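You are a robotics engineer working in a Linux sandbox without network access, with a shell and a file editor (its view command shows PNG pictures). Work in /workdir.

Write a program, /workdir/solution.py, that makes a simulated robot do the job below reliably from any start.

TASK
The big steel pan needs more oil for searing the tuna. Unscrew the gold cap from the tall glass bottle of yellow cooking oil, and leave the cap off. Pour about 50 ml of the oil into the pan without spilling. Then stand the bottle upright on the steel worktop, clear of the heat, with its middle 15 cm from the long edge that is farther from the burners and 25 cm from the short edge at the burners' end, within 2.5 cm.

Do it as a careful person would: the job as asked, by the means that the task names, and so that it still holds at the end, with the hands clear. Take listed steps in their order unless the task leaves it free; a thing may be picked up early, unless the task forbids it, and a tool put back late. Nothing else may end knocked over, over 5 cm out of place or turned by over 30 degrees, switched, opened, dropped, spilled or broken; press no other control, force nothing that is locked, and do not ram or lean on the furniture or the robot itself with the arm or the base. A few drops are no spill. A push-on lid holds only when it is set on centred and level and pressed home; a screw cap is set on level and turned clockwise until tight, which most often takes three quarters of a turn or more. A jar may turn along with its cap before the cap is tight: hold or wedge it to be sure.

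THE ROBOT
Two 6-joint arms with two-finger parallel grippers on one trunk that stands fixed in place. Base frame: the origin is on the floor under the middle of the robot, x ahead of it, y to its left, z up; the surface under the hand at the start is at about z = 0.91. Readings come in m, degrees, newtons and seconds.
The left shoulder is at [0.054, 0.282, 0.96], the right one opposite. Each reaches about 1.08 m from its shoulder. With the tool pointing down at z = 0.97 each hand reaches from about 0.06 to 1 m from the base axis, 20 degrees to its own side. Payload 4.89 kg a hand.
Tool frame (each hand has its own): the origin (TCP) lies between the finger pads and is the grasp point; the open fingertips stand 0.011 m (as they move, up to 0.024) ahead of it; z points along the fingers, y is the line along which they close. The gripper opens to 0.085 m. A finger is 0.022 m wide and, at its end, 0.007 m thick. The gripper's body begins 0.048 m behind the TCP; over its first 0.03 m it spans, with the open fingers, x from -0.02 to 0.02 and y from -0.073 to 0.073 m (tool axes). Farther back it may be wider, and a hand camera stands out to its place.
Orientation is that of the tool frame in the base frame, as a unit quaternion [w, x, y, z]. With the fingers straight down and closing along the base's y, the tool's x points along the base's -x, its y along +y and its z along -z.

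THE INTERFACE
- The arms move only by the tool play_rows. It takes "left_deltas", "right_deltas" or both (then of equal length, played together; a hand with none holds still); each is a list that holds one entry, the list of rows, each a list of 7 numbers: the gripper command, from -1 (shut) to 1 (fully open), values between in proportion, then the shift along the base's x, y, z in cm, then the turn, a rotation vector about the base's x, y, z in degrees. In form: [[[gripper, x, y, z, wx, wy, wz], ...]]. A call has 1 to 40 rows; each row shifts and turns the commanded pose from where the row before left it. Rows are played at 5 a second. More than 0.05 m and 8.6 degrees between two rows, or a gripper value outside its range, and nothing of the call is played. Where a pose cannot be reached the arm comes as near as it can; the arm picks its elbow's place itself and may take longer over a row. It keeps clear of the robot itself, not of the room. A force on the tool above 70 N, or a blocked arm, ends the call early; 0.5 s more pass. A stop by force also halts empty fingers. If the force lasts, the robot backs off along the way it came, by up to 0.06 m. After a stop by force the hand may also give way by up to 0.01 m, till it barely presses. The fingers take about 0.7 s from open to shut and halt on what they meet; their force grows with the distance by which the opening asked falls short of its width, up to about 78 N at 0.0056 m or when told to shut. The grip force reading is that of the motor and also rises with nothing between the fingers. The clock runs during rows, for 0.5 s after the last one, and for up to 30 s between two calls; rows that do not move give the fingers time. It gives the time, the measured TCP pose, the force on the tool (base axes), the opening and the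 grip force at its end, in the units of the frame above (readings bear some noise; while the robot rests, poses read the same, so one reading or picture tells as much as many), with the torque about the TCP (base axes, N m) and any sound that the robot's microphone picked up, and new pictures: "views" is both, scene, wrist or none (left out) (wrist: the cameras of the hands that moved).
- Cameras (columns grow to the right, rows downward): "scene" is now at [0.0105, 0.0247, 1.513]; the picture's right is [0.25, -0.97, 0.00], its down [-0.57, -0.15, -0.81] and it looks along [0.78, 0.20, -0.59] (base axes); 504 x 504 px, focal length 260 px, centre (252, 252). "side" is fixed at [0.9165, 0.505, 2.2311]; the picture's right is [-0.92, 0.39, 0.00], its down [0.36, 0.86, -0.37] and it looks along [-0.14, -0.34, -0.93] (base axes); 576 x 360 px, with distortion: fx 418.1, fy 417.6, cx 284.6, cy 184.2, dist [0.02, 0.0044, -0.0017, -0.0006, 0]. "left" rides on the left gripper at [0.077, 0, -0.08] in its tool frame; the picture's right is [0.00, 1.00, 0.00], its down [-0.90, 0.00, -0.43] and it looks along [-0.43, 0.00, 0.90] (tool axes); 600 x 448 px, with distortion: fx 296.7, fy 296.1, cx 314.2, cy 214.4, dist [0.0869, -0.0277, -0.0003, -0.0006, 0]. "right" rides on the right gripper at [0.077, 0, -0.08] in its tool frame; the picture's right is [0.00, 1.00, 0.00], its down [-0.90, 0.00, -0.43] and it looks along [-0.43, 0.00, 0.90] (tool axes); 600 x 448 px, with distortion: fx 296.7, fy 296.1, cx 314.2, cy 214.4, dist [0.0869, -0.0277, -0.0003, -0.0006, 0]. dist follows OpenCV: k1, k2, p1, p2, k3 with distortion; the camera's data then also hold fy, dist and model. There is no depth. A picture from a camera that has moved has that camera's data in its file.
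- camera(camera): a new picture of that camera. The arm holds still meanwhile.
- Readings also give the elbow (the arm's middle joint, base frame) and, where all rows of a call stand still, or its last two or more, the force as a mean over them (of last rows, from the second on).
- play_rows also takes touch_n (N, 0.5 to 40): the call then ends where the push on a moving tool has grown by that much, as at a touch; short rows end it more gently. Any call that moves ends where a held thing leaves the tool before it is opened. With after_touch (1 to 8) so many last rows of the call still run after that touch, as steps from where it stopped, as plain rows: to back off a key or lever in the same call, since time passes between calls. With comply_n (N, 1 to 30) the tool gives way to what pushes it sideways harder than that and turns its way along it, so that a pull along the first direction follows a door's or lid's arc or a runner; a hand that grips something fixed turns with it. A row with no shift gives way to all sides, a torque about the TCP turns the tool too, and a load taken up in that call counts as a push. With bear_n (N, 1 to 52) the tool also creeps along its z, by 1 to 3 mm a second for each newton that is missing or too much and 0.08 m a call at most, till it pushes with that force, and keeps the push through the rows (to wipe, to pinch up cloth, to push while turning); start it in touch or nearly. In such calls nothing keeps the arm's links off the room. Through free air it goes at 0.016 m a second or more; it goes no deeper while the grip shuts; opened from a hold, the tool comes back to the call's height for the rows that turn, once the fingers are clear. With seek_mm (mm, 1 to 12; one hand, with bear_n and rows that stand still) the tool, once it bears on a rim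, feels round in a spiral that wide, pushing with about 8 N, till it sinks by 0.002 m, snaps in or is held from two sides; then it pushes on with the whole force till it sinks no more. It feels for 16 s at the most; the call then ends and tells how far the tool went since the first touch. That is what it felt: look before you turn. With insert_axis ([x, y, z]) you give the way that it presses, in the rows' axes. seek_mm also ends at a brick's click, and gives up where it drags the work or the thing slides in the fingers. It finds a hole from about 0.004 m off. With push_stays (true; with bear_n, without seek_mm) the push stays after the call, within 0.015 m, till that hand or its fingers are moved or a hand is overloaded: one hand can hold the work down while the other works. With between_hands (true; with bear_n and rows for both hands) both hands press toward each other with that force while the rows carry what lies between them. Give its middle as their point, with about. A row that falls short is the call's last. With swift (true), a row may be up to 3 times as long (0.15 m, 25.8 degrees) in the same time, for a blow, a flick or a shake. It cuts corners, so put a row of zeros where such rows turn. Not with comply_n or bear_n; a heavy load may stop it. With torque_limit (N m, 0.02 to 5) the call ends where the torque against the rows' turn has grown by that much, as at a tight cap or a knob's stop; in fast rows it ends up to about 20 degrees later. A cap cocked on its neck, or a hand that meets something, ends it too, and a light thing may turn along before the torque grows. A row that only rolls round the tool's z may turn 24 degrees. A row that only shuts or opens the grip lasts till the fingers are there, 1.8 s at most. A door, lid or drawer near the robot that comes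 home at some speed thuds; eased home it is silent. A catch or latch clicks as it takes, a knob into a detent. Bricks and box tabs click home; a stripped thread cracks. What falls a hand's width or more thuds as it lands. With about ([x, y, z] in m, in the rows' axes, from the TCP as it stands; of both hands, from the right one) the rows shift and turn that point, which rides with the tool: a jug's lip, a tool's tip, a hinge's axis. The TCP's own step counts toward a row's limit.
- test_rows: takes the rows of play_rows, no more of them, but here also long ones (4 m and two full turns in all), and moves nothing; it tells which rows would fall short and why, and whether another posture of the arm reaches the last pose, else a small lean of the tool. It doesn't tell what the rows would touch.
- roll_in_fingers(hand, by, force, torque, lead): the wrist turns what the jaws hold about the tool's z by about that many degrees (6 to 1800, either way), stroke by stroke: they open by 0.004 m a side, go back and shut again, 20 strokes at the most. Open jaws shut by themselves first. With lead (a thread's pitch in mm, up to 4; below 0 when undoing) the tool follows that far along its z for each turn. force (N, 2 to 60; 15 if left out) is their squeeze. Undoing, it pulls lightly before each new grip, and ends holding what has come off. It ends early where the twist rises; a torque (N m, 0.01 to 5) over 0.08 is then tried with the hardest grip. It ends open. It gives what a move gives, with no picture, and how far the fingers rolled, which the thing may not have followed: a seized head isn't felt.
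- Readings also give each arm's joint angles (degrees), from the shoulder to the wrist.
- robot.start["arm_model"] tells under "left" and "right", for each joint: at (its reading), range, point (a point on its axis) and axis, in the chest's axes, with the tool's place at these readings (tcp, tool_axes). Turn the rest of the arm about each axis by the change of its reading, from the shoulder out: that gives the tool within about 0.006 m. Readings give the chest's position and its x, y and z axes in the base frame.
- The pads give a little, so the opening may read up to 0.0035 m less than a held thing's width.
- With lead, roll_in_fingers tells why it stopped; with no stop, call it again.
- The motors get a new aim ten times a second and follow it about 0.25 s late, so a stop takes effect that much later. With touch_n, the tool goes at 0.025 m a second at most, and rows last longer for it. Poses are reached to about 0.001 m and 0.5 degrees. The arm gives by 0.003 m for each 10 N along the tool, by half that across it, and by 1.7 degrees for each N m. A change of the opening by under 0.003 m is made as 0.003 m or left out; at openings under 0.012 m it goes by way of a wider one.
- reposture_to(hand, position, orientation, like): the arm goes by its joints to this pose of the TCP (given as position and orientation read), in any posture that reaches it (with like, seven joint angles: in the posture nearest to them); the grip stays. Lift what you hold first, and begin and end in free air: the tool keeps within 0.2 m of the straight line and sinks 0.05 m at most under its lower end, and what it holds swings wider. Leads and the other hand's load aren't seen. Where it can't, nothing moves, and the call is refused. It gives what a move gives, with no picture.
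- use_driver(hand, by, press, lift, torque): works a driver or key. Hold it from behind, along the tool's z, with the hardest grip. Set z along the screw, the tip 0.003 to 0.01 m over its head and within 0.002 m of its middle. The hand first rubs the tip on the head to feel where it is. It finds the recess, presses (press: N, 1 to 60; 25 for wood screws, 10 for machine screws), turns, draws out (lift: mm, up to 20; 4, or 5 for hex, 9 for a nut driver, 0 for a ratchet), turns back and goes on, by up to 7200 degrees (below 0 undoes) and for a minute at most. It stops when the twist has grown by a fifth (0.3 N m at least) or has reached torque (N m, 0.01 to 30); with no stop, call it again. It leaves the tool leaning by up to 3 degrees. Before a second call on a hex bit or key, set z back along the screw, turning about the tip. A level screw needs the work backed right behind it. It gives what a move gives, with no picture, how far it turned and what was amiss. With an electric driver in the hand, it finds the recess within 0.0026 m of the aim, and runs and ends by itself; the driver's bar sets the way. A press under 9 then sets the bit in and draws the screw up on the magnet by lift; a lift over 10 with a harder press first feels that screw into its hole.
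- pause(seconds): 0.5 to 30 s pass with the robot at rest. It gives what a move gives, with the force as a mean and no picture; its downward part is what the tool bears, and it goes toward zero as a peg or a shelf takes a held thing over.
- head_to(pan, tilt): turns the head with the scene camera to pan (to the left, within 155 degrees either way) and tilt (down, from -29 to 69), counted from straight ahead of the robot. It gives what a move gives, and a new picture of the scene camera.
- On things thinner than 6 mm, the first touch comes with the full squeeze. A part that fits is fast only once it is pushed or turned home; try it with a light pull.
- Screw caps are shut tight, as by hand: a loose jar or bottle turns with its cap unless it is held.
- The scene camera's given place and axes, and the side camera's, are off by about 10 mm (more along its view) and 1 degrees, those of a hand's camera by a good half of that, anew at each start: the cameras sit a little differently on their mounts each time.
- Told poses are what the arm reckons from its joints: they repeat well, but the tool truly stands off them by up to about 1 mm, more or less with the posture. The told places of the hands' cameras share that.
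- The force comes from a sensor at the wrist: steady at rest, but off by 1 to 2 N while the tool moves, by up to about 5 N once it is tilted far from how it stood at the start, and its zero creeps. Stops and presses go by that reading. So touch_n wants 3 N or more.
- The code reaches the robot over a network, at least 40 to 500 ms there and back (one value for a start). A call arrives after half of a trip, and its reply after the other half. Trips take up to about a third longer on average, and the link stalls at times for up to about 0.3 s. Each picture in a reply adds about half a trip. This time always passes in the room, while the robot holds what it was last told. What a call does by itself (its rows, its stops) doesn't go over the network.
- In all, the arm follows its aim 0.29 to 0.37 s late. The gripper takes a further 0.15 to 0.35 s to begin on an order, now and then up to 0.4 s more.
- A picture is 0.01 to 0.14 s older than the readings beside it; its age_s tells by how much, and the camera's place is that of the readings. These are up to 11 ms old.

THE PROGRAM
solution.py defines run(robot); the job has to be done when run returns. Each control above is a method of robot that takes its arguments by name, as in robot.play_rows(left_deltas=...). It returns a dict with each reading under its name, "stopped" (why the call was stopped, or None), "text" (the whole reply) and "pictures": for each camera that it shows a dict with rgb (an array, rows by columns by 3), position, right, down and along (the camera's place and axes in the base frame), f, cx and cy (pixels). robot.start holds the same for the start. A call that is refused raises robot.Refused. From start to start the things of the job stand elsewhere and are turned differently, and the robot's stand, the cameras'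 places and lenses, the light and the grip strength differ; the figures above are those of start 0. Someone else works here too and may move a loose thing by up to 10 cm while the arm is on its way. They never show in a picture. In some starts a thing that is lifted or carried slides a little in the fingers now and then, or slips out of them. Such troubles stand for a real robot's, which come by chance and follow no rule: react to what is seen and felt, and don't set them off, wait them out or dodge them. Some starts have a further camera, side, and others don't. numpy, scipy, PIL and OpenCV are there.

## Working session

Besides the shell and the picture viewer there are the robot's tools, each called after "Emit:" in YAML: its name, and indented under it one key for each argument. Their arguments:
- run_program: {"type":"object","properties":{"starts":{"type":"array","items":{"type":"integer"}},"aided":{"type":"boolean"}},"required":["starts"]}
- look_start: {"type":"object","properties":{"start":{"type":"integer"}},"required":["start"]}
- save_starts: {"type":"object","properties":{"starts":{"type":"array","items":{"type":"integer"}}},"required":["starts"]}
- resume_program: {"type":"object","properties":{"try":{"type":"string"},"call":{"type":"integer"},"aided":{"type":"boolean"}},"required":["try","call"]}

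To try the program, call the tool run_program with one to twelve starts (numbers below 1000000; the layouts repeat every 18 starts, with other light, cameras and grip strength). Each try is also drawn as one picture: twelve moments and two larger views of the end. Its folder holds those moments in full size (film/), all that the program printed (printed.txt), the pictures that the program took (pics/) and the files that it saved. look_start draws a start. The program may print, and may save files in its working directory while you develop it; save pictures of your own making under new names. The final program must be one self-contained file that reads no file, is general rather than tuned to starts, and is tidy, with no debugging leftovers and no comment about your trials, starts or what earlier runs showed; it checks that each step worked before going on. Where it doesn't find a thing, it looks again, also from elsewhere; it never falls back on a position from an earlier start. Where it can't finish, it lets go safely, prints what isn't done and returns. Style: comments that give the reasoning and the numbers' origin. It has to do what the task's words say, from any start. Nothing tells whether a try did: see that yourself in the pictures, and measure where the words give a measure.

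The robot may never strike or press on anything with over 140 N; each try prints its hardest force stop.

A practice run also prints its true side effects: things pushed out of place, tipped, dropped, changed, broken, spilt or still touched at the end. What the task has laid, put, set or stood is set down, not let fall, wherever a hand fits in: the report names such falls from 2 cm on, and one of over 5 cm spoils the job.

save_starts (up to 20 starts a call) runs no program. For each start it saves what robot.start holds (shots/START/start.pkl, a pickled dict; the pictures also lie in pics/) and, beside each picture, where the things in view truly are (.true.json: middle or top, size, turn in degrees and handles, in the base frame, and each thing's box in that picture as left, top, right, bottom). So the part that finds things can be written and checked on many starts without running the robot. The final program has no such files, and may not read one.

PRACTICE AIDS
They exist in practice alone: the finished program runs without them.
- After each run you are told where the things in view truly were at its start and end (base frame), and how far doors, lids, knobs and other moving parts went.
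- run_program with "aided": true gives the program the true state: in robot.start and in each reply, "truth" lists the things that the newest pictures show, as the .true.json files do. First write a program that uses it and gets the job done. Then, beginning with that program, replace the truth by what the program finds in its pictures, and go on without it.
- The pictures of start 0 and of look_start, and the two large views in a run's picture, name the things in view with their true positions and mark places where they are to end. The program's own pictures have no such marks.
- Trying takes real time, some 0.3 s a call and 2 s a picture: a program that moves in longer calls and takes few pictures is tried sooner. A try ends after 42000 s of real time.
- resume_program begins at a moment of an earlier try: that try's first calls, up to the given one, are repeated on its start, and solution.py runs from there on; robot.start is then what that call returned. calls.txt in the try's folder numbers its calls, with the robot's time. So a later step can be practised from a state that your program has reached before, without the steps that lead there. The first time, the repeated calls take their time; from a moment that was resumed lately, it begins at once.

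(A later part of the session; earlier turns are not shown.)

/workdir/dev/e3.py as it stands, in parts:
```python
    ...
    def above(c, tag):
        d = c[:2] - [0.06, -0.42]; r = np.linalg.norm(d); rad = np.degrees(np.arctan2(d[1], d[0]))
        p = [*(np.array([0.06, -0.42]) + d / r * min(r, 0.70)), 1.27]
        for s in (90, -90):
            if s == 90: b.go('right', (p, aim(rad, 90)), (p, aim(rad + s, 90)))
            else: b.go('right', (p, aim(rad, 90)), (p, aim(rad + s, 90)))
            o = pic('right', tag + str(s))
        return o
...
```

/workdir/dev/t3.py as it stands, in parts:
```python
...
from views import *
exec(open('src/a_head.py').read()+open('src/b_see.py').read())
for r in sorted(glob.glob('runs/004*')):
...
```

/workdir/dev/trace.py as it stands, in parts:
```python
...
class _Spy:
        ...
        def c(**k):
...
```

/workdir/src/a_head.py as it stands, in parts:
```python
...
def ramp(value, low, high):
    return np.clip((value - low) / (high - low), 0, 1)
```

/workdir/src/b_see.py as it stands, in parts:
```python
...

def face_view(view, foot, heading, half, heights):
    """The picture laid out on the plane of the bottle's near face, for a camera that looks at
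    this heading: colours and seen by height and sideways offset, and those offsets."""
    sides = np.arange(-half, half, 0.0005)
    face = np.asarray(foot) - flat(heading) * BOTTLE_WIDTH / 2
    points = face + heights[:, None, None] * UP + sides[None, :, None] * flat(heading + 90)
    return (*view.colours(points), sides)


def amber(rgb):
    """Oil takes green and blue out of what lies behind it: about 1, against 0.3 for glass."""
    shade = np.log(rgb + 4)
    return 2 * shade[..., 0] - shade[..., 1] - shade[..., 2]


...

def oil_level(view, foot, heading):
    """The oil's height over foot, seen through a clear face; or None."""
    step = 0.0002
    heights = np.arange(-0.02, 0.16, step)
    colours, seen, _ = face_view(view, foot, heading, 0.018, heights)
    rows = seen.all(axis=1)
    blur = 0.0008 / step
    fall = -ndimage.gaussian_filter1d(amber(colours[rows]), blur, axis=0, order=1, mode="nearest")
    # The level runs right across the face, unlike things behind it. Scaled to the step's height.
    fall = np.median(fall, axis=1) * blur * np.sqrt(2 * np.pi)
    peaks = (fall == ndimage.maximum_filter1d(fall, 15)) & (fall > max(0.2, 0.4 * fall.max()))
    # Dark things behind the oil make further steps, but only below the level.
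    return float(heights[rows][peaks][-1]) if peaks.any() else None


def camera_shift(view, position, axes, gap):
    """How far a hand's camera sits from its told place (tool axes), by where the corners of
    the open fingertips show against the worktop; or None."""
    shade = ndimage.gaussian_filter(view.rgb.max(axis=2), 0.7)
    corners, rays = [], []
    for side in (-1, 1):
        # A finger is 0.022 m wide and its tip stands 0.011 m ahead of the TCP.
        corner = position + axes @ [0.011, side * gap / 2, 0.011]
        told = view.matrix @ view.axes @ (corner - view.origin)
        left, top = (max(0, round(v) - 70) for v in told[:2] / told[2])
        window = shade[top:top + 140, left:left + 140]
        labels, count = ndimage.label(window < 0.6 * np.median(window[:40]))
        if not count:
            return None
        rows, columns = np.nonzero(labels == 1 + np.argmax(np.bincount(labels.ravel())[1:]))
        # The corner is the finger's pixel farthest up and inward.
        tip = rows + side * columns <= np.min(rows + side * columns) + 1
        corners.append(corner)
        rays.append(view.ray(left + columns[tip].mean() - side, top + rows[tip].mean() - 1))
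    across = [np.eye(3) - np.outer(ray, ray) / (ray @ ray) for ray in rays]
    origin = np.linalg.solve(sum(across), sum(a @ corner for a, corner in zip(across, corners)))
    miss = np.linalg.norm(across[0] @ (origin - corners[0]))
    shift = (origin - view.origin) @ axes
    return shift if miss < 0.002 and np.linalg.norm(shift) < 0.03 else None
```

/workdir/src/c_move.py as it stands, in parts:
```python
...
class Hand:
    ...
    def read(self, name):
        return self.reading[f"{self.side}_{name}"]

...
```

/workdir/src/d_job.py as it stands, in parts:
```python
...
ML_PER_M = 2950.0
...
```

Emit:
run_program:
  starts: [5,8,10,11,12,13,15,17]
  aided: true

```text
start 5: the program ran to its end; ended at 190 s after 87 calls; force stops 0; side effects: none; picture: runs/009_start5/film.png
truly, at the start (base frame, m): canola oil bottle middle [0.536, -0.222, 1.054], turned -80.0 degrees; saute pan middle [0.942, 0.206, 0.993], turned 38.0 degrees; island back strip top [0.37, -0.43, 0.91], turned 90.0 degrees; lid middle [0.536, -0.222, 1.191], turned -80.0 degrees
truly, at the end (base frame, m): canola oil bottle middle [0.386, 0.093, 1.054], turned -94.0 degrees; saute pan middle [0.942, 0.206, 0.993], turned 38.0 degrees; island back strip top [0.37, -0.43, 0.91], turned 90.0 degrees; pepper mill middle [0.56, -0.59, 1.0], turned 90.0 degrees; lid middle [0.393, -0.262, 0.92], turned 103.0 degrees; timer dial middle [0.58, -0.424, 0.941], turned to 0.0 degrees (shut 0.0, open 240.0); timer start button middle [0.596, -0.479, 0.934], slid to -0.0 (shut 0.0, open 0.002); kitchen timer middle [0.58, -0.45, 0.921], turned 90.0 degrees
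truly, parts that move: timer dial turns from 0 (shut) to 240 (open) degrees: 0 at the start, 0 to 0 on the way, 0 at the end; timer start button slides from 0 (shut) to 2 (open) mm: -0 at the start, -0 to -0 on the way, -0 at the end; pilot igniter button slides from 0 (shut) to 5 (open) mm: -0 at the start, -0 to -0 on the way, -0 at the end; left burner knob turns from 0 (shut) to 180 (open) degrees: 0 at the start, 0 to 0 on the way, 0 at the end; right burner knob turns from 0 (shut) to 180 (open) degrees: 0 at the start, 0 to 0 on the way, 0 at the end

start 8: the program ran to its end; ended at 182 s after 87 calls; force stops 0; side effects: none; picture: runs/009_start8/film.png
truly, at the start (base frame, m): canola oil bottle middle [0.607, -0.096, 1.054], turned 139.0 degrees; saute pan middle [0.992, 0.256, 0.993], turned 38.0 degrees; island back strip top [0.42, -0.38, 0.91], turned 90.0 degrees; lid middle [0.607, -0.096, 1.191], turned 139.0 degrees
truly, at the end (base frame, m): canola oil bottle middle [0.441, 0.146, 1.054], turned 84.0 degrees; saute pan middle [0.992, 0.256, 0.993], turned 38.0 degrees; island back strip top [0.42, -0.38, 0.91], turned 90.0 degrees; pepper mill middle [0.61, -0.54, 1.0], turned 90.0 degrees; lid middle [0.396, -0.257, 0.92], turned -81.0 degrees
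truly, parts that move: pilot igniter button slides from 0 (shut) to 5 (open) mm: -0 at the start, -0 to -0 on the way, -0 at the end; timer dial turns from 0 (shut) to 240 (open) degrees: 0 at the start, 0 to 0 on the way, 0 at the end; left burner knob turns from 0 (shut) to 180 (open) degrees: 0 at the start, 0 to 0 on the way, 0 at the end; timer start button slides from 0 (shut) to 2 (open) mm: -0 at the start, -0 to -0 on the way, -0 at the end; right burner knob turns from 0 (shut) to 180 (open) degrees: 0 at the start, 0 to 0 on the way, 0 at the end

start 10: the program ran to its end; ended at 180 s after 87 calls; force stops 0; side effects: none; picture: runs/009_start10/film.png
truly, at the start (base frame, m): canola oil bottle middle [0.609, -0.264, 1.054], turned 157.0 degrees; saute pan middle [0.942, 0.206, 0.993], turned 38.0 degrees; island back strip top [0.37, -0.43, 0.91], turned 90.0 degrees; lid middle [0.609, -0.264, 1.191], turned 157.0 degrees
truly, at the end (base frame, m): canola oil bottle middle [0.391, 0.095, 1.054], turned 85.0 degrees; saute pan middle [0.942, 0.206, 0.993], turned 38.0 degrees; island back strip top [0.37, -0.43, 0.91], turned 90.0 degrees; pepper mill middle [0.56, -0.59, 1.0], turned 90.0 degrees; lid middle [0.401, -0.264, 0.92], turned -79.0 degrees; timer dial middle [0.58, -0.424, 0.941], turned to 0.0 degrees (shut 0.0, open 240.0); timer start button middle [0.596, -0.479, 0.934], slid to -0.0 (shut 0.0, open 0.002); kitchen timer middle [0.58, -0.45, 0.921], turned 90.0 degrees
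truly, parts that move: timer dial turns from 0 (shut) to 240 (open) degrees: 0 at the start, 0 to 0 on the way, 0 at the end; timer start button slides from 0 (shut) to 2 (open) mm: -0 at the start, -0 to -0 on the way, -0 at the end; pilot igniter button slides from 0 (shut) to 5 (open) mm: -0 at the start, -0 to -0 on the way, -0 at the end; left burner knob turns from 0 (shut) to 180 (open) degrees: 0 at the start, 0 to 0 on the way, 0 at the end; right burner knob turns from 0 (shut) to 180 (open) degrees: 0 at the start, 0 to 0 on the way, 0 at the end

start 11: the program ran to its end; ended at 210 s after 102 calls; force stops 0; side effects: none; picture: runs/009_start11/film.png
truly, at the start (base frame, m): canola oil bottle middle [0.574, -0.184, 1.054], turned -177.0 degrees; saute pan middle [0.942, 0.256, 0.993], turned 38.0 degrees; island back strip top [0.37, -0.38, 0.91], turned 90.0 degrees; lid middle [0.574, -0.184, 1.191], turned -177.0 degrees
truly, at the end (base frame, m): canola oil bottle middle [0.396, 0.149, 1.054], turned -96.0 degrees; saute pan middle [0.942, 0.256, 0.993], turned 38.0 degrees; island back strip top [0.37, -0.38, 0.91], turned 90.0 degrees; pepper mill middle [0.56, -0.54, 1.0], turned 90.0 degrees; lid middle [0.398, -0.257, 0.92], turned 98.0 degrees; timer dial middle [0.58, -0.374, 0.941], turned to 0.0 degrees (shut 0.0, open 240.0); timer start button middle [0.596, -0.429, 0.934], slid to -0.0 (shut 0.0, open 0.002); kitchen timer middle [0.58, -0.4, 0.921], turned 90.0 degrees
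truly, parts that move: timer dial turns from 0 (shut) to 240 (open) degrees: 0 at the start, 0 to 0 on the way, 0 at the end; timer start button slides from 0 (shut) to 2 (open) mm: -0 at the start, -0 to -0 on the way, -0 at the end; pilot igniter button slides from 0 (shut) to 5 (open) mm: -0 at the start, -0 to -0 on the way, -0 at the end; left burner knob turns from 0 (shut) to 180 (open) degrees: 0 at the start, 0 to 0 on the way, 0 at the end; right burner knob turns from 0 (shut) to 180 (open) degrees: 0 at the start, 0 to 0 on the way, 0 at the end; top island drawer slides from 0 (shut) to 475 (open) mm: 0 at the start, 0 to 0 on the way, 0 at the end

start 12: the program ran to its end; ended at 146 s after 71 calls; force stops 0; side effects: none; picture: runs/009_start12/film.png
truly, at the start (base frame, m): canola oil bottle middle [0.606, -0.073, 1.054], turned -42.0 degrees; saute pan middle [0.992, 0.206, 0.993], turned 38.0 degrees; island back strip top [0.42, -0.43, 0.91], turned 90.0 degrees; lid middle [0.606, -0.073, 1.191], turned -42.0 degrees
truly, at the end (base frame, m): canola oil bottle middle [0.44, 0.097, 1.054], turned -94.0 degrees; saute pan middle [0.992, 0.206, 0.993], turned 38.0 degrees; island back strip top [0.42, -0.43, 0.91], turned 90.0 degrees; lid middle [0.401, -0.26, 0.92], turned 105.0 degrees; pepper mill middle [0.61, -0.59, 1.0], turned 90.0 degrees
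truly, parts that move: pilot igniter button slides from 0 (shut) to 5 (open) mm: -0 at the start, -0 to -0 on the way, -0 at the end; timer dial turns from 0 (shut) to 240 (open) degrees: 0 at the start, 0 to 0 on the way, 0 at the end; left burner knob turns from 0 (shut) to 180 (open) degrees: 0 at the start, 0 to 0 on the way, 0 at the end; timer start button slides from 0 (shut) to 2 (open) mm: -0 at the start, -0 to -0 on the way, -0 at the end

start 13: the program ran to its end; ended at 255 s after 102 calls; force stops 0; side effects: none; picture: runs/009_start13/film.png
truly, at the start (base frame, m): canola oil bottle middle [0.537, -0.133, 1.054], turned 4.0 degrees; saute pan middle [0.942, 0.256, 0.993], turned 38.0 degrees; island back strip top [0.37, -0.38, 0.91], turned 90.0 degrees; lid middle [0.537, -0.133, 1.191], turned 4.0 degrees
truly, at the end (base frame, m): canola oil bottle middle [0.39, 0.147, 1.054], turned 85.0 degrees; saute pan middle [0.942, 0.256, 0.993], turned 38.0 degrees; island back strip top [0.37, -0.38, 0.91], turned 90.0 degrees; pepper mill middle [0.56, -0.54, 1.0], turned 90.0 degrees; lid middle [0.397, -0.263, 0.92], turned -73.0 degrees; timer dial middle [0.58, -0.374, 0.941], turned to 0.0 degrees (shut 0.0, open 240.0); timer start button middle [0.596, -0.429, 0.934], slid to -0.0 (shut 0.0, open 0.002); kitchen timer middle [0.58, -0.4, 0.921], turned 90.0 degrees
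truly, parts that move: timer dial turns from 0 (shut) to 240 (open) degrees: 0 at the start, 0 to 0 on the way, 0 at the end; timer start button slides from 0 (shut) to 2 (open) mm: -0 at the start, -0 to -0 on the way, -0 at the end; pilot igniter button slides from 0 (shut) to 5 (open) mm: -0 at the start, -0 to -0 on the way, -0 at the end; left burner knob turns from 0 (shut) to 180 (open) degrees: 0 at the start, 0 to 0 on the way, 0 at the end; right burner knob turns from 0 (shut) to 180 (open) degrees: 0 at the start, 0 to 0 on the way, 0 at the end

start 15: the program ran to its end; ended at 198 s after 87 calls; force stops 0; side effects: none; picture: runs/009_start15/film.png
truly, at the start (base frame, m): canola oil bottle middle [0.554, -0.233, 1.054], turned 162.0 degrees; saute pan middle [0.942, 0.256, 0.993], turned 38.0 degrees; island back strip top [0.37, -0.38, 0.91], turned 90.0 degrees; lid middle [0.554, -0.233, 1.191], turned 162.0 degrees
truly, at the end (base frame, m): canola oil bottle middle [0.386, 0.144, 1.054], turned 86.0 degrees; saute pan middle [0.942, 0.256, 0.993], turned 38.0 degrees; island back strip top [0.37, -0.38, 0.91], turned 90.0 degrees; pepper mill middle [0.56, -0.54, 1.0], turned 90.0 degrees; lid middle [0.403, -0.257, 0.92], turned -81.0 degrees; timer dial middle [0.58, -0.374, 0.941], turned to 0.0 degrees (shut 0.0, open 240.0); timer start button middle [0.596, -0.429, 0.934], slid to -0.0 (shut 0.0, open 0.002); kitchen timer middle [0.58, -0.4, 0.921], turned 90.0 degrees
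truly, parts that move: timer dial turns from 0 (shut) to 240 (open) degrees: 0 at the start, 0 to 0 on the way, 0 at the end; timer start button slides from 0 (shut) to 2 (open) mm: -0 at the start, -0 to -0 on the way, -0 at the end; left burner knob turns from 0 (shut) to 180 (open) degrees: 0 at the start, 0 to 0 on the way, 0 at the end; pilot igniter button slides from 0 (shut) to 5 (open) mm: -0 at the start, -0 to -0 on the way, -0 at the end; right burner knob turns from 0 (shut) to 180 (open) degrees: 0 at the start, 0 to 0 on the way, 0 at the end

start 17: the program ran to its end; ended at 155 s after 71 calls; force stops 0; side effects: spilled 51 ml or g; something was spilt; picture: runs/009_start17/film.png
truly, at the start (base frame, m): canola oil bottle middle [0.539, -0.076, 1.054], turned 169.0 degrees; saute pan middle [0.942, 0.306, 0.993], turned 38.0 degrees; island back strip top [0.37, -0.33, 0.91], turned 90.0 degrees; lid middle [0.539, -0.076, 1.191], turned 169.0 degrees
truly, at the end (base frame, m): canola oil bottle middle [0.388, 0.201, 1.054], turned 85.0 degrees; saute pan middle [0.942, 0.306, 0.993], turned 38.0 degrees; island back strip top [0.37, -0.33, 0.91], turned 90.0 degrees; pepper mill middle [0.56, -0.49, 1.0], turned 90.0 degrees; lid middle [0.398, -0.26, 0.92], turned -80.0 degrees; timer dial middle [0.58, -0.324, 0.941], turned to 0.0 degrees (shut 0.0, open 240.0); timer start button middle [0.596, -0.379, 0.934], slid to -0.0 (shut 0.0, open 0.002)
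truly, parts that move: timer dial turns from 0 (shut) to 240 (open) degrees: 0 at the start, 0 to 0 on the way, 0 at the end; timer start button slides from 0 (shut) to 2 (open) mm: -0 at the start, -0 to -0 on the way, -0 at the end; pilot igniter button slides from 0 (shut) to 5 (open) mm: -0 at the start, -0 to -0 on the way, -0 at the end; left burner knob turns from 0 (shut) to 180 (open) degrees: 0 at the start, 0 to 0 on the way, 0 at the end; right burner knob turns from 0 (shut) to 180 (open) degrees: 0 at the start, 0 to 0 on the way, 0 at the end
```

```bash
cd /workdir; for d in runs/009*; do echo == $d; grep -E "DIP|oil_level|STOP|SOUND|SHORT|/regrip|/grasp False|> None" $d/trace.txt | grep -v "come off" | sed -E 's/\(.*\) ->//; s/ +/ /g; s/regrip None.*/regrip/' | cut -c1-100 | tr '\n' ';'; echo; done
```

```text
== runs/009_start10
 111.9 oil_level 0.0854; 137.2 oil_level 0.0706; 138.9 oil_level 0.0706; 138.9 DIP 0 V 234.2 angle 94.53 excess 3.00 out 43.7 real 1351; 162.6 oil_level 0.0674; 164.2 oil_level 0.0674; 164.2 DIP 1 V 190.6 angle 93.08 excess 0.10 out 9.4 real 2419;
== runs/009_start11
 138.2 oil_level 0.0702; 165.0 oil_level 0.0572; 166.7 oil_level 0.0574; 166.7 DIP 0 V 189.4 angle 96.02 excess 3.00 out 38.3 real 1439; 192.0 oil_level 0.0524; 193.7 oil_level 0.0524; 193.7 DIP 1 V 151.0 angle 95.29 excess 1.00 out 14.2 real 2570;
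== runs/009_start12
 103.9 oil_level 0.0828; 129.2 oil_level 0.0636; 130.8 oil_level 0.0636; 130.8 DIP 0 V 226.6 angle 95.78 excess 4.00 out 56.6 real 1420;
== runs/009_start13
 162.5 oil_level 0.0762; 196.2 oil_level 0.0646; 199.0 oil_level 0.0648; 199.0 DIP 0 V 207.1 angle 94.93 excess 2.50 out 34.2 real 1187; 230.7 oil_level 0.0580; 233.4 oil_level 0.0580; 233.4 DIP 1 V 172.9 angle 94.71 excess 1.14 out 19.5 real 2439;
== runs/009_start15
 118.3 oil_level 0.1198; 147.6 oil_level 0.1190; 149.7 oil_level 0.1190; 149.7 DIP 0 V 335.7 angle 91.64 excess 3.50 out 2.4 real 1062; 177.4 oil_level 0.0566; 179.5 oil_level 0.0566; 179.5 DIP 1 V 333.3 angle 95.42 excess 7.20 out 184.1 real 2193;
== runs/009_start17
 110.4 oil_level 0.0662; 136.2 oil_level 0.0472; 137.9 oil_level 0.0474; 137.9 DIP 0 V 177.6 angle 97.41 excess 4.00 out 56.0 real 754;
== runs/009_start5
 116.4 oil_level 0.0708; 143.8 oil_level 0.0598; 145.6 oil_level 0.0598; 145.6 DIP 0 V 191.2 angle 94.96 excess 2.00 out 32.4 real 1237; 170.6 oil_level 0.0538; 172.5 oil_level 0.0538; 172.5 DIP 1 V 158.7 angle 94.95 excess 0.90 out 17.7 real 2321;
== runs/009_start8
 109.9 oil_level 0.0904; 137.1 oil_level 0.0814; 138.8 oil_level 0.0816; 138.8 DIP 0 V 249.0 angle 93.03 excess 2.00 out 26.5 real 995; 164.4 oil_level 0.0726; 166.1 oil_level 0.0728; 166.1 DIP 1 V 222.4 angle 93.69 excess 1.77 out 26.0 real 2107;
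```

```bash
cd /workdir
cat > dev/rec.py <<'EOF'
import pickle, numpy as np, cv2, glob
src=''.join(open(f).read() for f in sorted(glob.glob('/workdir/src/*.py'))); S={}; exec(src,S)
def load(d,name=None):
    out=[]
    for n,v,a,r,tr,t in pickle.load(open(d+'/rec.pkl','rb')):
        if name and n!=name: continue
        V=S['View'].__new__(S['View']); V.__dict__.update(v); V.rgb=V.rgb.astype(np.float32); out.append((n,V,a,r,tr,t))
    return out
def grid(ims,cols,w,path='/tmp/m.png'):
    ims=[cv2.resize(np.uint8(np.clip(i,0,255)),(w,int(w*i.shape[0]/i.shape[1])),interpolation=cv2.INTER_AREA) for i in ims]
    h=max(i.shape[0] for i in ims); G=np.zeros((h*((len(ims)+cols-1)//cols),w*cols,3),np.uint8)
    for k,i in enumerate(ims): G[k//cols*h:k//cols*h+i.shape[0],k%cols*w:k%cols*w+w]=i if i.ndim==3 else i[...,None]
    cv2.imwrite(path,G[...,::-1])
EOF
python - <<'EOF'
import sys; sys.path.insert(0,'dev')
from rec import *
a=load('runs/009_start15','oil_level'); b=load('runs/009_start10','oil_level')
import glob
r=[cv2.imread(sorted(glob.glob(f'runs/009_start{s}/pics/*right.png'))[k])[...,::-1] for s,k in ((10,-2),(10,-1))]
grid([a[0][1].rgb[::-1,::-1],a[-1][1].rgb[::-1,::-1],b[0][1].rgb[::-1,::-1],b[-1][1].rgb[::-1,::-1]]+r,2,600)
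EOF
```

```text
(no output)
```

View /tmp/m.png

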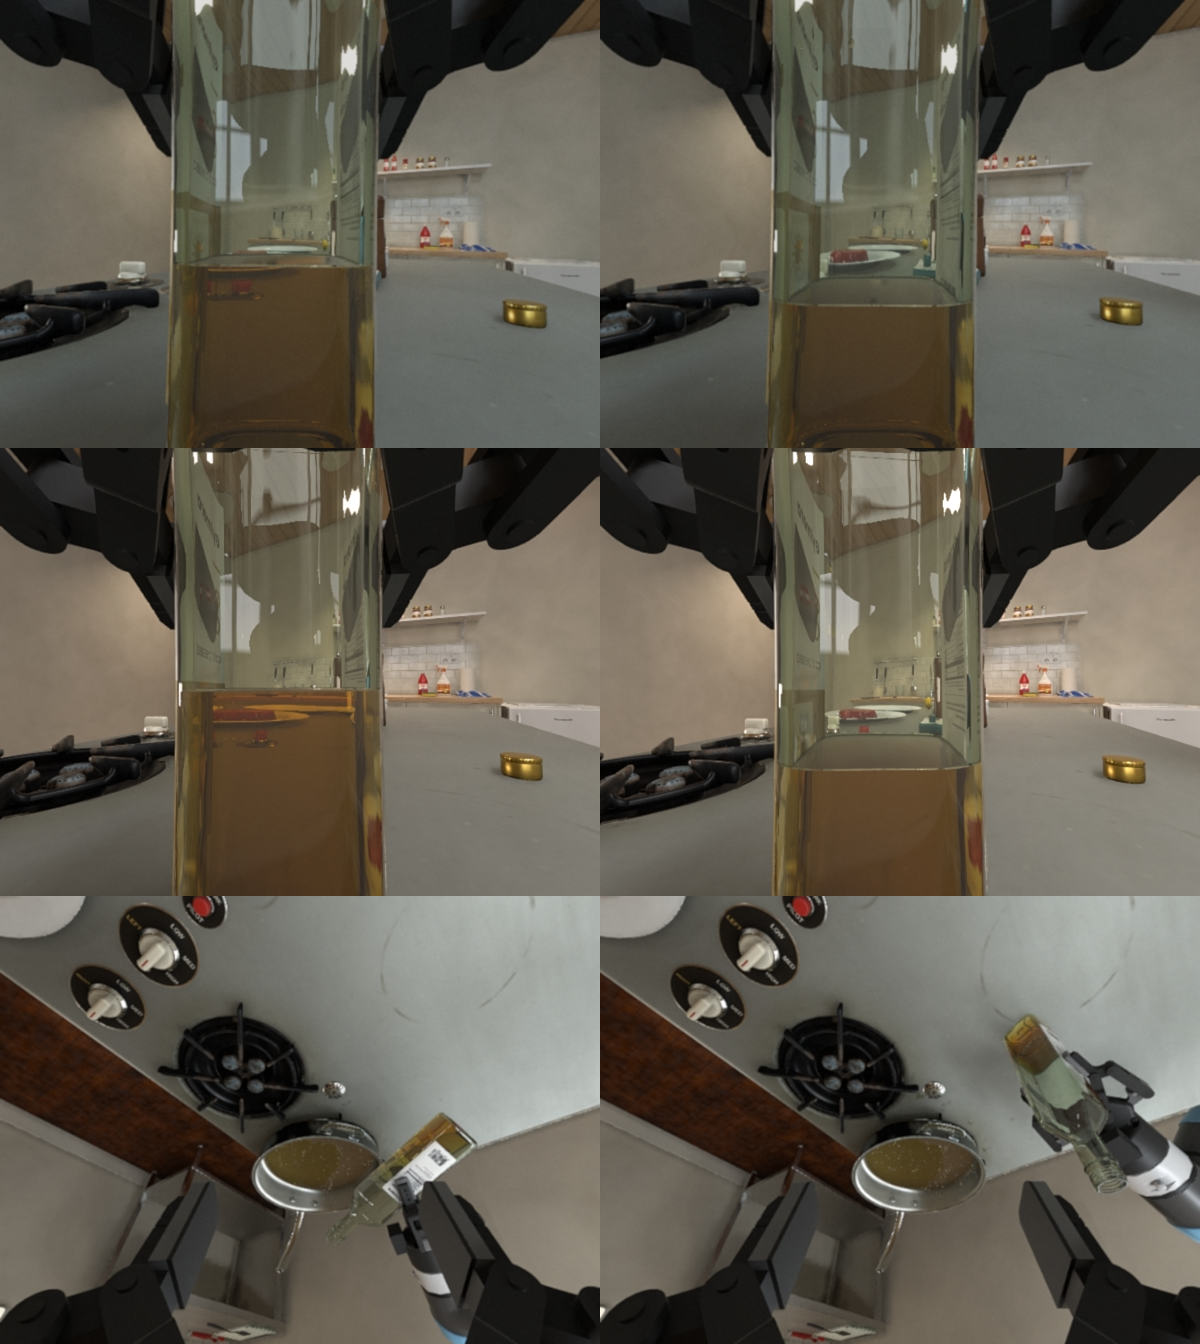

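```bash
cd /workdir && cat > dev/t4.py <<'EOF'
import sys; sys.path.insert(0,'dev')
from rec import *
import matplotlib; matplotlib.use('Agg'); import matplotlib.pyplot as plt
fig,ax=plt.subplots(1,1,figsize=(11,6))
for d in sorted(glob.glob('runs/00[679]*')):
    for n,V,a,r,tr,t in load(d,'oil_level')[::2]:
        h=np.arange(-0.02,0.16,0.0002); c,seen,_=S['face_view'](V,a[0],a[1],0.018,h); rows=seen.all(1)
        if r>0.11: r=0.0672
        ax.plot(h[rows]-r,np.median(S['amber'](c[rows]),axis=1),lw=.5)
ax.grid(); plt.tight_layout(); plt.savefig('/tmp/m.png',dpi=90)
EOF
python dev/t4.py
```

```text
Traceback (most recent call last):
  File "/workdir/dev/t4.py", line 3, in <module>
    import matplotlib; matplotlib.use('Agg'); import matplotlib.pyplot as plt
    ^^^^^^^^^^^^^^^^^
ModuleNotFoundError: No module named 'matplotlib'
```

View /tmp/m.png

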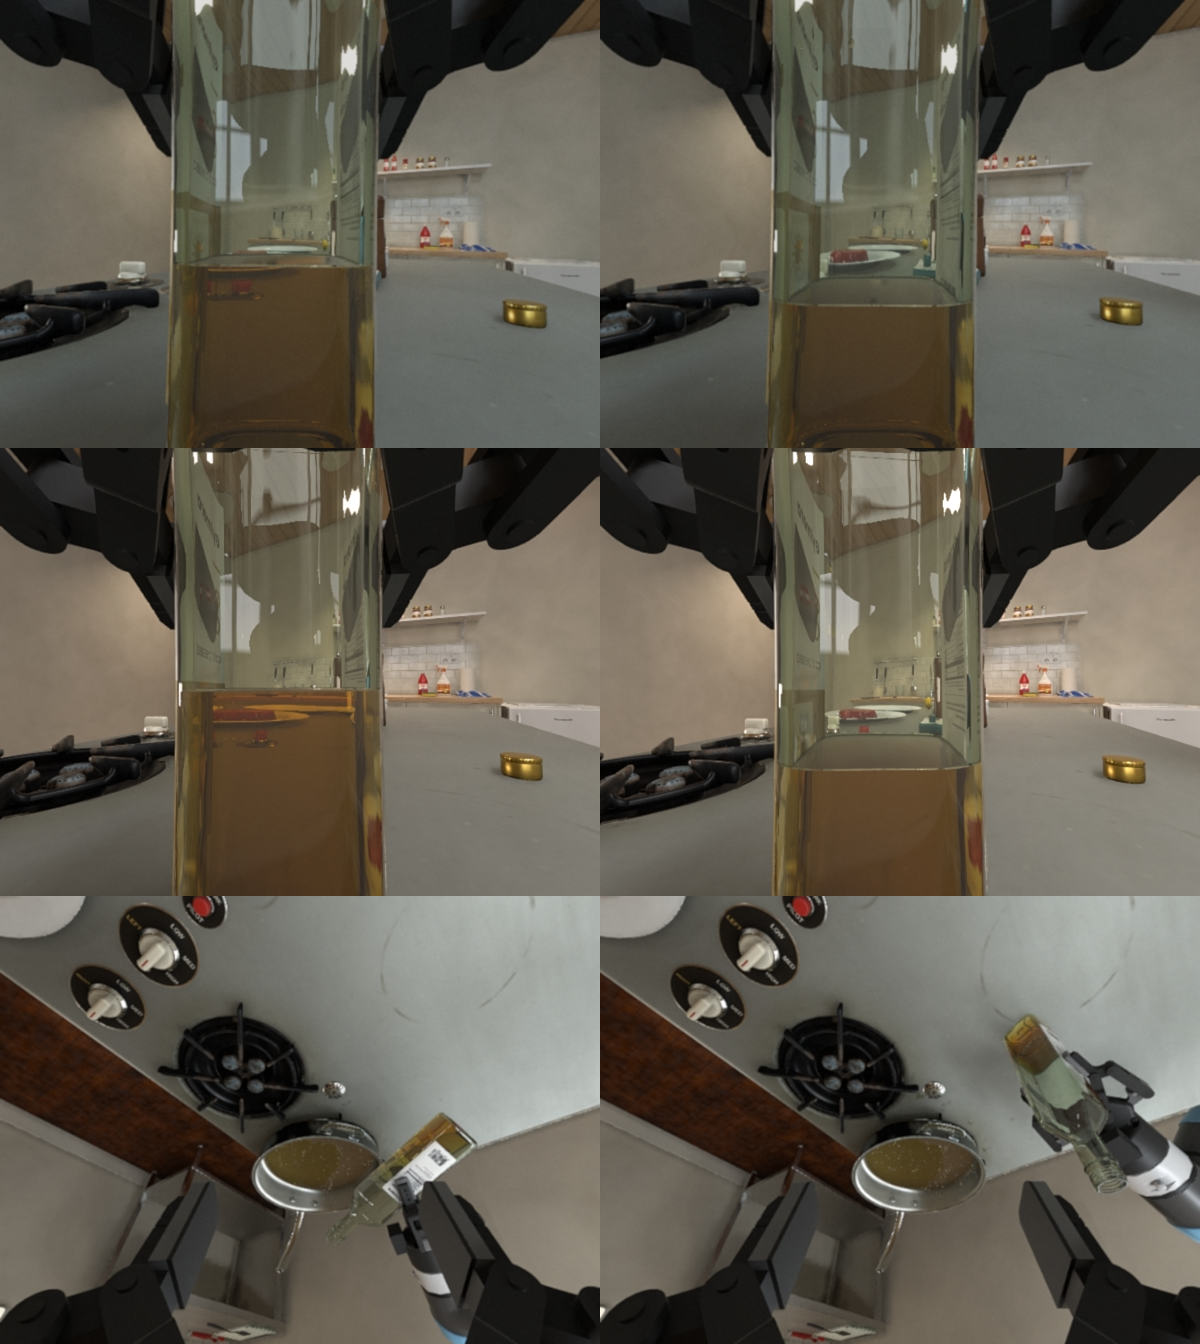

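```bash
cd /workdir && cat > dev/t4.py <<'EOF'
import sys; sys.path.insert(0,'dev')
from rec import *
G=np.full((500,900,3),255,np.uint8); rng=np.random.default_rng(0)
for y in np.arange(-0.5,2.1,0.5): cv2.line(G,(0,int(420-y*180)),(900,int(420-y*180)),(200,200,200)); cv2.putText(G,str(y),(0,int(420-y*180)),0,.4,(0,0,0))
for x in range(-60,80,20): cv2.line(G,(400+6*x,0),(400+6*x,500),(200,200,200)); cv2.putText(G,str(x),(400+6*x,495),0,.4,(0,0,0))
for d in sorted(glob.glob('runs/00[679]*')):
    for n,V,a,r,tr,t in load(d,'oil_level')[::2]:
        h=np.arange(-0.02,0.16,0.0002); c,seen,_=S['face_view'](V,a[0],a[1],0.018,h); rows=seen.all(1)
        if r>0.11: r=0.0672
        p=np.c_[400+6000*(h[rows]-r),420-180*np.median(S['amber'](c[rows]),axis=1)]
        cv2.polylines(G,[np.int32(p)],False,rng.integers(0,200,3).tolist())
cv2.imwrite('/tmp/p.png',G)
EOF
python dev/t4.py
```

```text
(no output)
```

View /tmp/p.png

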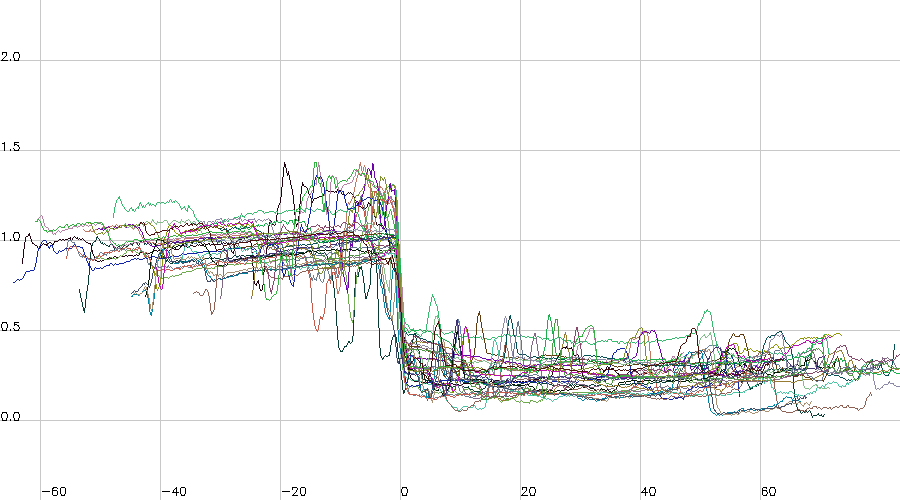

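```bash
cd /workdir && python - <<'EOF'
p='src/b_see.py'; s=open(p).read()
a=s.index('def oil_level('); b=s.index('def camera_shift(')
s=s[:a]+'''def oil_level(view, foot, heading):
    """The oil's height over foot, seen through a clear face; or None."""
    heights = np.arange(-0.02, 0.16, 0.0002)
    colours, seen, _ = face_view(view, foot, heading, 0.02, heights)
    rows = seen.all(axis=1)
    # The oil runs right across the face, while dark things behind it blank out a part only.
    profile = np.percentile(ndimage.gaussian_filter(amber(colours[rows]), 1), 65, axis=1)
    glass, oil = np.median(profile[-len(profile) // 3:]), np.percentile(profile[:len(profile) // 4], 70)
    if oil - glass < 0.35:
        return None
    # The level is the height with the most oil below it and the most bare glass above.
    votes = ramp(profile, glass, oil) - 0.45
    return float(heights[rows][np.argmax(np.cumsum(votes))])


'''+s[b:]
open(p,'w').write(s)
EOF
cat > dev/t4.py <<'EOF'
import sys; sys.path.insert(0,'dev')
from rec import *
ims=[]
for d in sorted(glob.glob('runs/0*')):
    if not glob.glob(d+'/rec.pkl'): continue
    o=[]
    for n,V,a,r,tr,t in load(d,'oil_level'):
        v=S['oil_level'](V,*a); o.append('%.1f'%(1000*(v-r)) if v and r else str((v,r)))
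        if not v or not r or abs(v-r)>0.0009: ims.append(V.rgb[::-1,::-1][100:350,130:430])
    if o: print(d[5:],*o,end=' | ')
if ims: grid(ims[:8],4,300)
EOF
python dev/t4.py
```

```text
006_start5 -0.2 0.0 | 006_start6 -3.6 -3.4 | 006_start7 0.2 -0.2 | 006_start8 0.4 0.2 | 007_start10 0.2 0.2 | 007_start12 0.2 0.2 | 007_start14 0.0 -0.2 | 007_start15 -0.2 -0.4 | 007_start16 0.0 0.0 | 007_start17 -0.2 0.0 | 007_start9 0.0 0.2 | 009_start10 0.2 0.0 0.0 0.0 0.0 | 009_start11 0.2 0.0 0.0 0.0 0.2 | 009_start12 0.0 0.0 0.0 | 009_start13 -0.4 0.0 0.0 0.0 0.0 | 009_start15 -52.0 -52.8 -52.6 0.0 0.2 | 009_start17 -0.2 0.0 -0.2 | 009_start5 -0.2 -0.2 0.0 0.0 0.0 | 009_start8 0.0 0.2 0.0 0.0 0.0 | 
```

View /tmp/m.png

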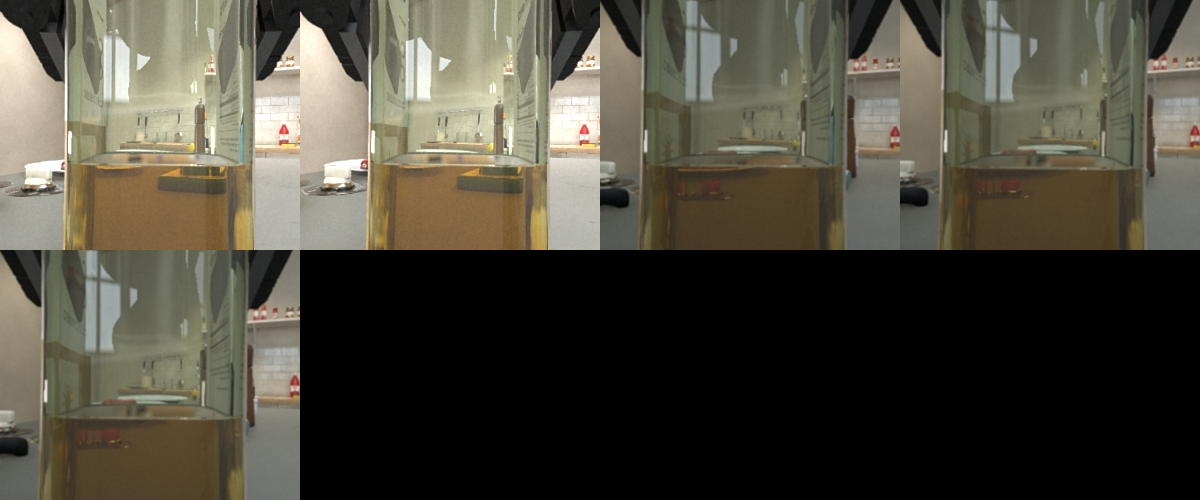

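```bash
cd /workdir && cat > dev/fit.py <<'EOF'
import sys,re; sys.path.insert(0,'dev')
from rec import *
from scipy.optimize import least_squares
D=[]
for d in sorted(glob.glob('runs/009*')):
    L=[S['oil_level'](V,*a)*1000 for n,V,a,r,tr,t in load(d,'oil_level')]; L=[L[0]]+[(L[i]+L[i+1])/2 for i in range(1,len(L),2)]
    for i,m in enumerate(re.findall(r'DIP.*angle (\S+)',open(d+'/trace.txt').read())): D.append((int(d.split('start')[1]),L[i],float(m),L[i]-L[i+1]))
D=np.array(D)
f=lambda p,l,a: p[0]*p[3]*np.log1p(np.exp((a-p[1]+p[2]*(l-75))/p[3]))
r=least_squares(lambda p:f(p,D[:,1],D[:,2])-D[:,3],[4.5,92.5,.08,.5]); print(r.x)
for x,e in zip(D,r.fun): print(x.round(2),round(-e,1))
k=D[:,3]>3; A=np.c_[np.ones(len(D)),D[:,1]-75,D[:,3]][k]; c=np.linalg.lstsq(A,D[k,2],rcond=None)[0]; print(c,(A@c-D[k,2]).round(2))
EOF
python dev/fit.py
cat > dev/inhand.py <<'EOF'
import pickle,sys,numpy as np
from scipy.spatial.transform import Rotation as R
for d in sys.argv[1:]:
    l=pickle.load(open(d+'/log.pkl','rb')); out=[]; on=False
    for n,k,o in l:
        if 'left_position' in o: last=o
        if n=='roll_in_fingers': on=True
        if on and n=='camera' and k['camera']=='left':
            b=[t for t in o['truth'] if 'bottle' in t['name']]
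            if not b or last['left_finger_gap']>.07: continue
            w,x,y,z=last['left_orientation']; A=R.from_quat([x,y,z,w]).as_matrix()@R.from_euler('y',-25,degrees=True).as_matrix()
            p=(np.array(b[0]['centre'])-last['left_position'])@A
            out.append('%.0f,%.0f t%d/%.1f'%(p[0]*1000,p[2]*1000,b[0]['tilt'],np.degrees(np.arccos(-A[2,0]))))
    print(d[5:],' | '.join(out))
EOF
python dev/inhand.py runs/006* runs/007_start{9,14,16} runs/009*
```

```text
[ 5.73205309 93.34460498  0.1010989   1.34181509]
[10.   85.6  94.53 15.  ] 0.8
[10.   70.6  93.08  3.2 ] -0.4
[11.   70.4  96.02 13.1 ] -0.9
[11.   57.3  95.29  4.8 ] -1.0
[12.   82.8  95.78 19.2 ] 0.1
[13.   75.8  94.93 11.1 ] -0.4
[13.   64.7  94.71  6.7 ] 0.4
[15.   67.8  91.64  1.5 ] 0.3
[15.   66.3  95.42  9.6 ] 0.1
[17.   66.   97.41 18.8 ] 0.0
[ 5.   70.6  94.96 10.9 ] 1.5
[ 5.   59.7  94.95  5.9 ] 0.4
[ 8.   90.4  93.03  8.8 ] -0.9
[ 8.   81.6  93.69  8.9 ] 0.1
[92.25317626 -0.09602956  0.23029799] [ 0.16  0.33 -0.31 -0.23  0.15 -0.2   0.08 -0.12  0.04  0.23  0.13 -0.23
 -0.02]
006_start5 -23,3 t0/0.2 | -23,2 t0/0.1 | -23,2 t72/71.7 | -23,3 t0/0.1
006_start6 -24,4 t0/0.7 | -24,3 t0/0.9 | -20,3 t72/72.2 | -23,8 t0/0.9
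006_start7 -24,2 t0/0.4 | -18,1 t1/0.6 | -18,1 t72/72.0 | -24,2 t0/0.4
006_start8 -23,2 t0/0.3 | -24,1 t0/0.4 | -23,2 t72/71.9 | -24,2 t0/0.2
007_start9 -24,2 t0/0.1 | -24,3 t0/0.2 | -25,3 t72/71.9 | -19,2 t0/0.1
007_start14 -24,6 t0/0.2 | -23,5 t0/0.4 | -24,5 t72/72.2 | -21,5 t0/0.2
007_start16 -24,3 t0/0.2 | -21,3 t0/0.2 | -16,3 t71/71.9 | -24,5 t0/0.1
009_start10 -21,3 t0/0.2 | -21,2 t0/0.4 | -21,2 t74/73.4 | -21,3 t0/0.0 | -21,3 t0/0.1 | -22,3 t0/0.1 | -21,2 t72/72.0 | -18,2 t0/0.2 | -18,2 t0/0.2
009_start11 -24,4 t0/0.3 | -24,5 t0/0.3 | -24,4 t75/74.5 | -24,5 t0/0.3 | -24,4 t0/0.4 | -24,4 t0/0.3 | -24,4 t74/73.8 | -24,4 t0/0.5 | -24,4 t0/0.5
009_start12 -23,2 t0/0.2 | -23,3 t0/0.3 | -23,3 t75/74.6 | -23,3 t0/0.4 | -23,3 t0/0.4
009_start13 -24,1 t0/0.0 | -24,2 t0/0.1 | -24,2 t74/73.7 | -24,2 t0/0.2 | -24,2 t0/0.2 | -24,1 t0/0.2 | -24,2 t74/73.6 | -24,1 t0/0.2 | -24,1 t0/0.2
009_start15 -24,3 t0/0.1 | -24,3 t0/0.2 | -25,3 t70/70.4 | -24,3 t0/0.1 | -24,3 t0/0.1 | -24,3 t0/0.1 | -25,3 t74/74.2 | -24,3 t0/0.2 | -24,3 t0/0.2
009_start17 -24,5 t0/0.2 | -24,5 t0/0.5 | -24,5 t76/76.4 | -24,5 t0/0.2 | -24,5 t0/0.1
009_start5 -24,5 t0/0.3 | -24,4 t0/0.4 | -24,5 t74/74.2 | -23,4 t0/0.3 | -23,4 t0/0.3 | -24,4 t0/0.2 | -24,4 t74/73.9 | -24,5 t0/0.2 | -23,4 t0/0.3
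009_start8 -23,2 t0/0.2 | -24,2 t0/0.1 | -23,2 t72/71.7 | -24,2 t0/0.3 | -24,2 t0/0.3 | -24,1 t0/0.3 | -23,2 t72/72.4 | -24,2 t0/0.3 | -24,2 t0/0.3
```

```bash
cd /workdir; python - <<'EOF'
import pickle,glob,numpy as np
for d in sorted(glob.glob('runs/00[679]*')):
    l=pickle.load(open(d+'/log.pkl','rb')); seen={}; ch=[]
    for n,k,o in l:
        if o.get('left_finger_gap',1)<0.07: break
        for t in o.get('truth') or []:
            if 'centre' not in t or 'grate' in t['name'] or 'bowl' in t['name']: continue
            if t['name'] in seen and np.linalg.norm(np.subtract(seen[t['name']],t['centre']))>0.004: ch.append((t['name'],seen[t['name']],t['centre'],o.get('time')))
            seen[t['name']]=t['centre']
    if ch: print(d,ch)
    gf=[round(o['left_grip_force']) for n,k,o in l if o.get('left_finger_gap',1)<0.07]
    if gf and min(gf)<60: print(d,'dips',[g for g in gf if g<60])
l=pickle.load(open('runs/009_start5/log.pkl','rb'))
print(set(k for n,_,o in l for k in o))
print([o['text'][:0]+str({k:v for k,v in o.items() if not k.startswith(('left','right','chest','truth','text'))}) for n,k,o in l if n=='roll_in_fingers'])
print(set(o['stopped'] for n,k,o in l))
EOF
```

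```text
runs/007_start9 dips [42]
{'right_ft_torque', 'truth', 'strokes', 'right_grip_force', 'left_grip_force', 'left_joint angles', 'time', 'left_position', 'left_elbow', "right joints allow a turn about the tool's z of", 'stopped in row 15 (right hand)', 'right_ft_force', 'right_finger_gap', 'chest position', 'every row is in reach', 'left_finger_gap', 'left_ft_torque', 'left_orientation', 'taken', 'right_mean force', 'text', 'stopped', "left joints allow a turn about the tool's z of", 'right_joint angles', 'right_orientation', 'left_ft_force', 'stopped in row 8 (left hand)', 'right_position', 'chest axes', 'left_mean force', 'right_elbow', 'fingers rolled', 'head pan, tilt'}
["{'stopped': 'it has come off its thread and is still held', 'time': 97.7, 'head pan, tilt': [-8.0, 34.9], 'fingers rolled': -320.0, 'strokes': 3}"]
{None, "stopped in row 15 (right hand): the force on the tool changed by as much as was asked; the commanded pose now lies on the row's line, as far along as the tool got", "stopped in row 8 (left hand): the force on the tool changed by as much as was asked; the commanded pose now lies on the row's line, as far along as the tool got", 'it has come off its thread and is still held'}
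```

```bash
cd /workdir && cat > dev/fit.py <<'EOF'
import sys,re; sys.path.insert(0,'dev')
from rec import *
from scipy.optimize import least_squares
from scipy.spatial.transform import Rotation as R
def q(o): w,x,y,z=o['left_orientation']; return R.from_quat([x,y,z,w])
ax=S['UP']@S['aim'](0,25); tilt=lambda Q: np.degrees(np.arccos(Q.apply(ax)[2]))
D=[]
for d in sys.argv[1:]:
    L=[(t,S['oil_level'](V,*a)*1000) for n,V,a,r,tr,t in load(d,'oil_level') if abs(a[1]+70)<2 and abs(a[0][2]-.91)<.003 and r]
    for n,k,o in pickle.load(open(d+'/log.pkl','rb')):
        if 'left_deltas' in k and n=='play_rows':
            Q=q(last); T=[]
            for r in k['left_deltas'][0]: Q=R.from_rotvec(r[4:],degrees=True)*Q; T.append(tilt(Q))
            if max(T)>85 and o['left_finger_gap']<.07:
                b=[l for t,l in L if t<o['time']][-1]; a=[l for t,l in L if t>o['time']][0]
                D.append((int(d.split('start')[1]),b,max(T),b-a,o['time']-last['time']))
        if 'left_position' in o: last=o
D=np.array(D)
f=lambda p,l,a: (np.maximum(a-p[0]+p[1]*(l-75),0)/p[2])**2
r=least_squares(lambda p:f(p,D[:,1],D[:,2])-D[:,3],[89.5,.1,1.6]); print(r.x,r.fun.std())
print(' | '.join('%d %.0f %.1f %.1f %+.1f'%(*x[:4],-e) for x,e in zip(D,r.fun)))
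EOF
python dev/fit.py runs/009*
python - <<'EOF'
import sys; sys.path.insert(0,'/workdir/dev')
from rec import *
from scipy.spatial.transform import Rotation as R
def q(o): w,x,y,z=o['left_orientation']; return R.from_quat([x,y,z,w])
X=[];Y=[]
for d in glob.glob('/workdir/runs/00[679]*'):
    E=[];last=None
    for n,k,o in pickle.load(open(d+'/log.pkl','rb')):
        if n=='play_rows' and 'left_deltas' in k and last and not o['stopped'] and 'reach' not in o['text']:
            Q=q(last);P=np.array(last['left_position'])
            for r in k['left_deltas'][0]: Q=R.from_rotvec(r[4:],degrees=True)*Q; P=P+np.array(r[1:4])/100
            E.append(np.r_[(np.array(o['left_position'])-P)*1000,(q(o)*Q.inv()).as_rotvec(degrees=True)])
        if 'left_position' in o: last=o
    X+=E[:-1];Y+=E[1:]
X=np.array(X);Y=np.array(Y); print('per-call err std',X.std(0).round(2),'lag1',[round(np.corrcoef(X[:,i],Y[:,i])[0,1],2) for i in range(6)])
ims=[]
for d in sorted(glob.glob('/workdir/runs/00[679]*')):
    for n,V,a,r,tr,t in load(d,'print_share'):
        v=S['oil_level'](V,*a); print('%.2f/%s'%(r,v and round(v,3)),end=' ')
        if r>0.07: ims.append(V.rgb[::-1,::-1][:,130:450])
grid(ims[:6],6,200)
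EOF
```

```text
[89.31967901  0.10435544  1.62402171] 0.527223131630261
10 86 94.4 15.0 +0.5 | 10 71 93.0 3.2 -0.8 | 11 70 95.5 13.2 +1.0 | 11 57 94.8 5.0 -0.2 | 12 83 95.6 19.2 +0.0 | 13 76 94.7 11.2 -0.3 | 13 65 94.6 6.8 +0.2 | 15 68 91.4 1.6 +0.9 | 15 66 95.2 9.8 +0.4 | 17 66 97.4 18.8 -0.5 | 5 71 95.2 11.0 -0.3 | 5 60 94.9 6.0 -0.2 | 8 90 92.7 8.8 -0.7 | 8 82 93.4 9.0 +0.3
per-call err std [0.45 0.43 0.37 0.17 0.15 0.13] lag1 [np.float64(-0.17), np.float64(-0.27), np.float64(-0.29), np.float64(-0.33), np.float64(-0.32), np.float64(-0.22)]
0.02/0.07 0.28/None 0.00/0.076 0.00/0.091 0.02/0.09 0.01/0.086 0.01/0.083 0.24/None 0.02/0.074 0.00/0.067 0.14/0.054 0.01/0.083 0.00/0.066 0.13/0.055 0.00/0.088 0.01/0.086 0.11/0.054 0.00/0.07 0.02/0.083 0.26/None 0.00/0.076 0.00/0.067 0.00/0.065 0.01/0.07 0.02/0.09 
```

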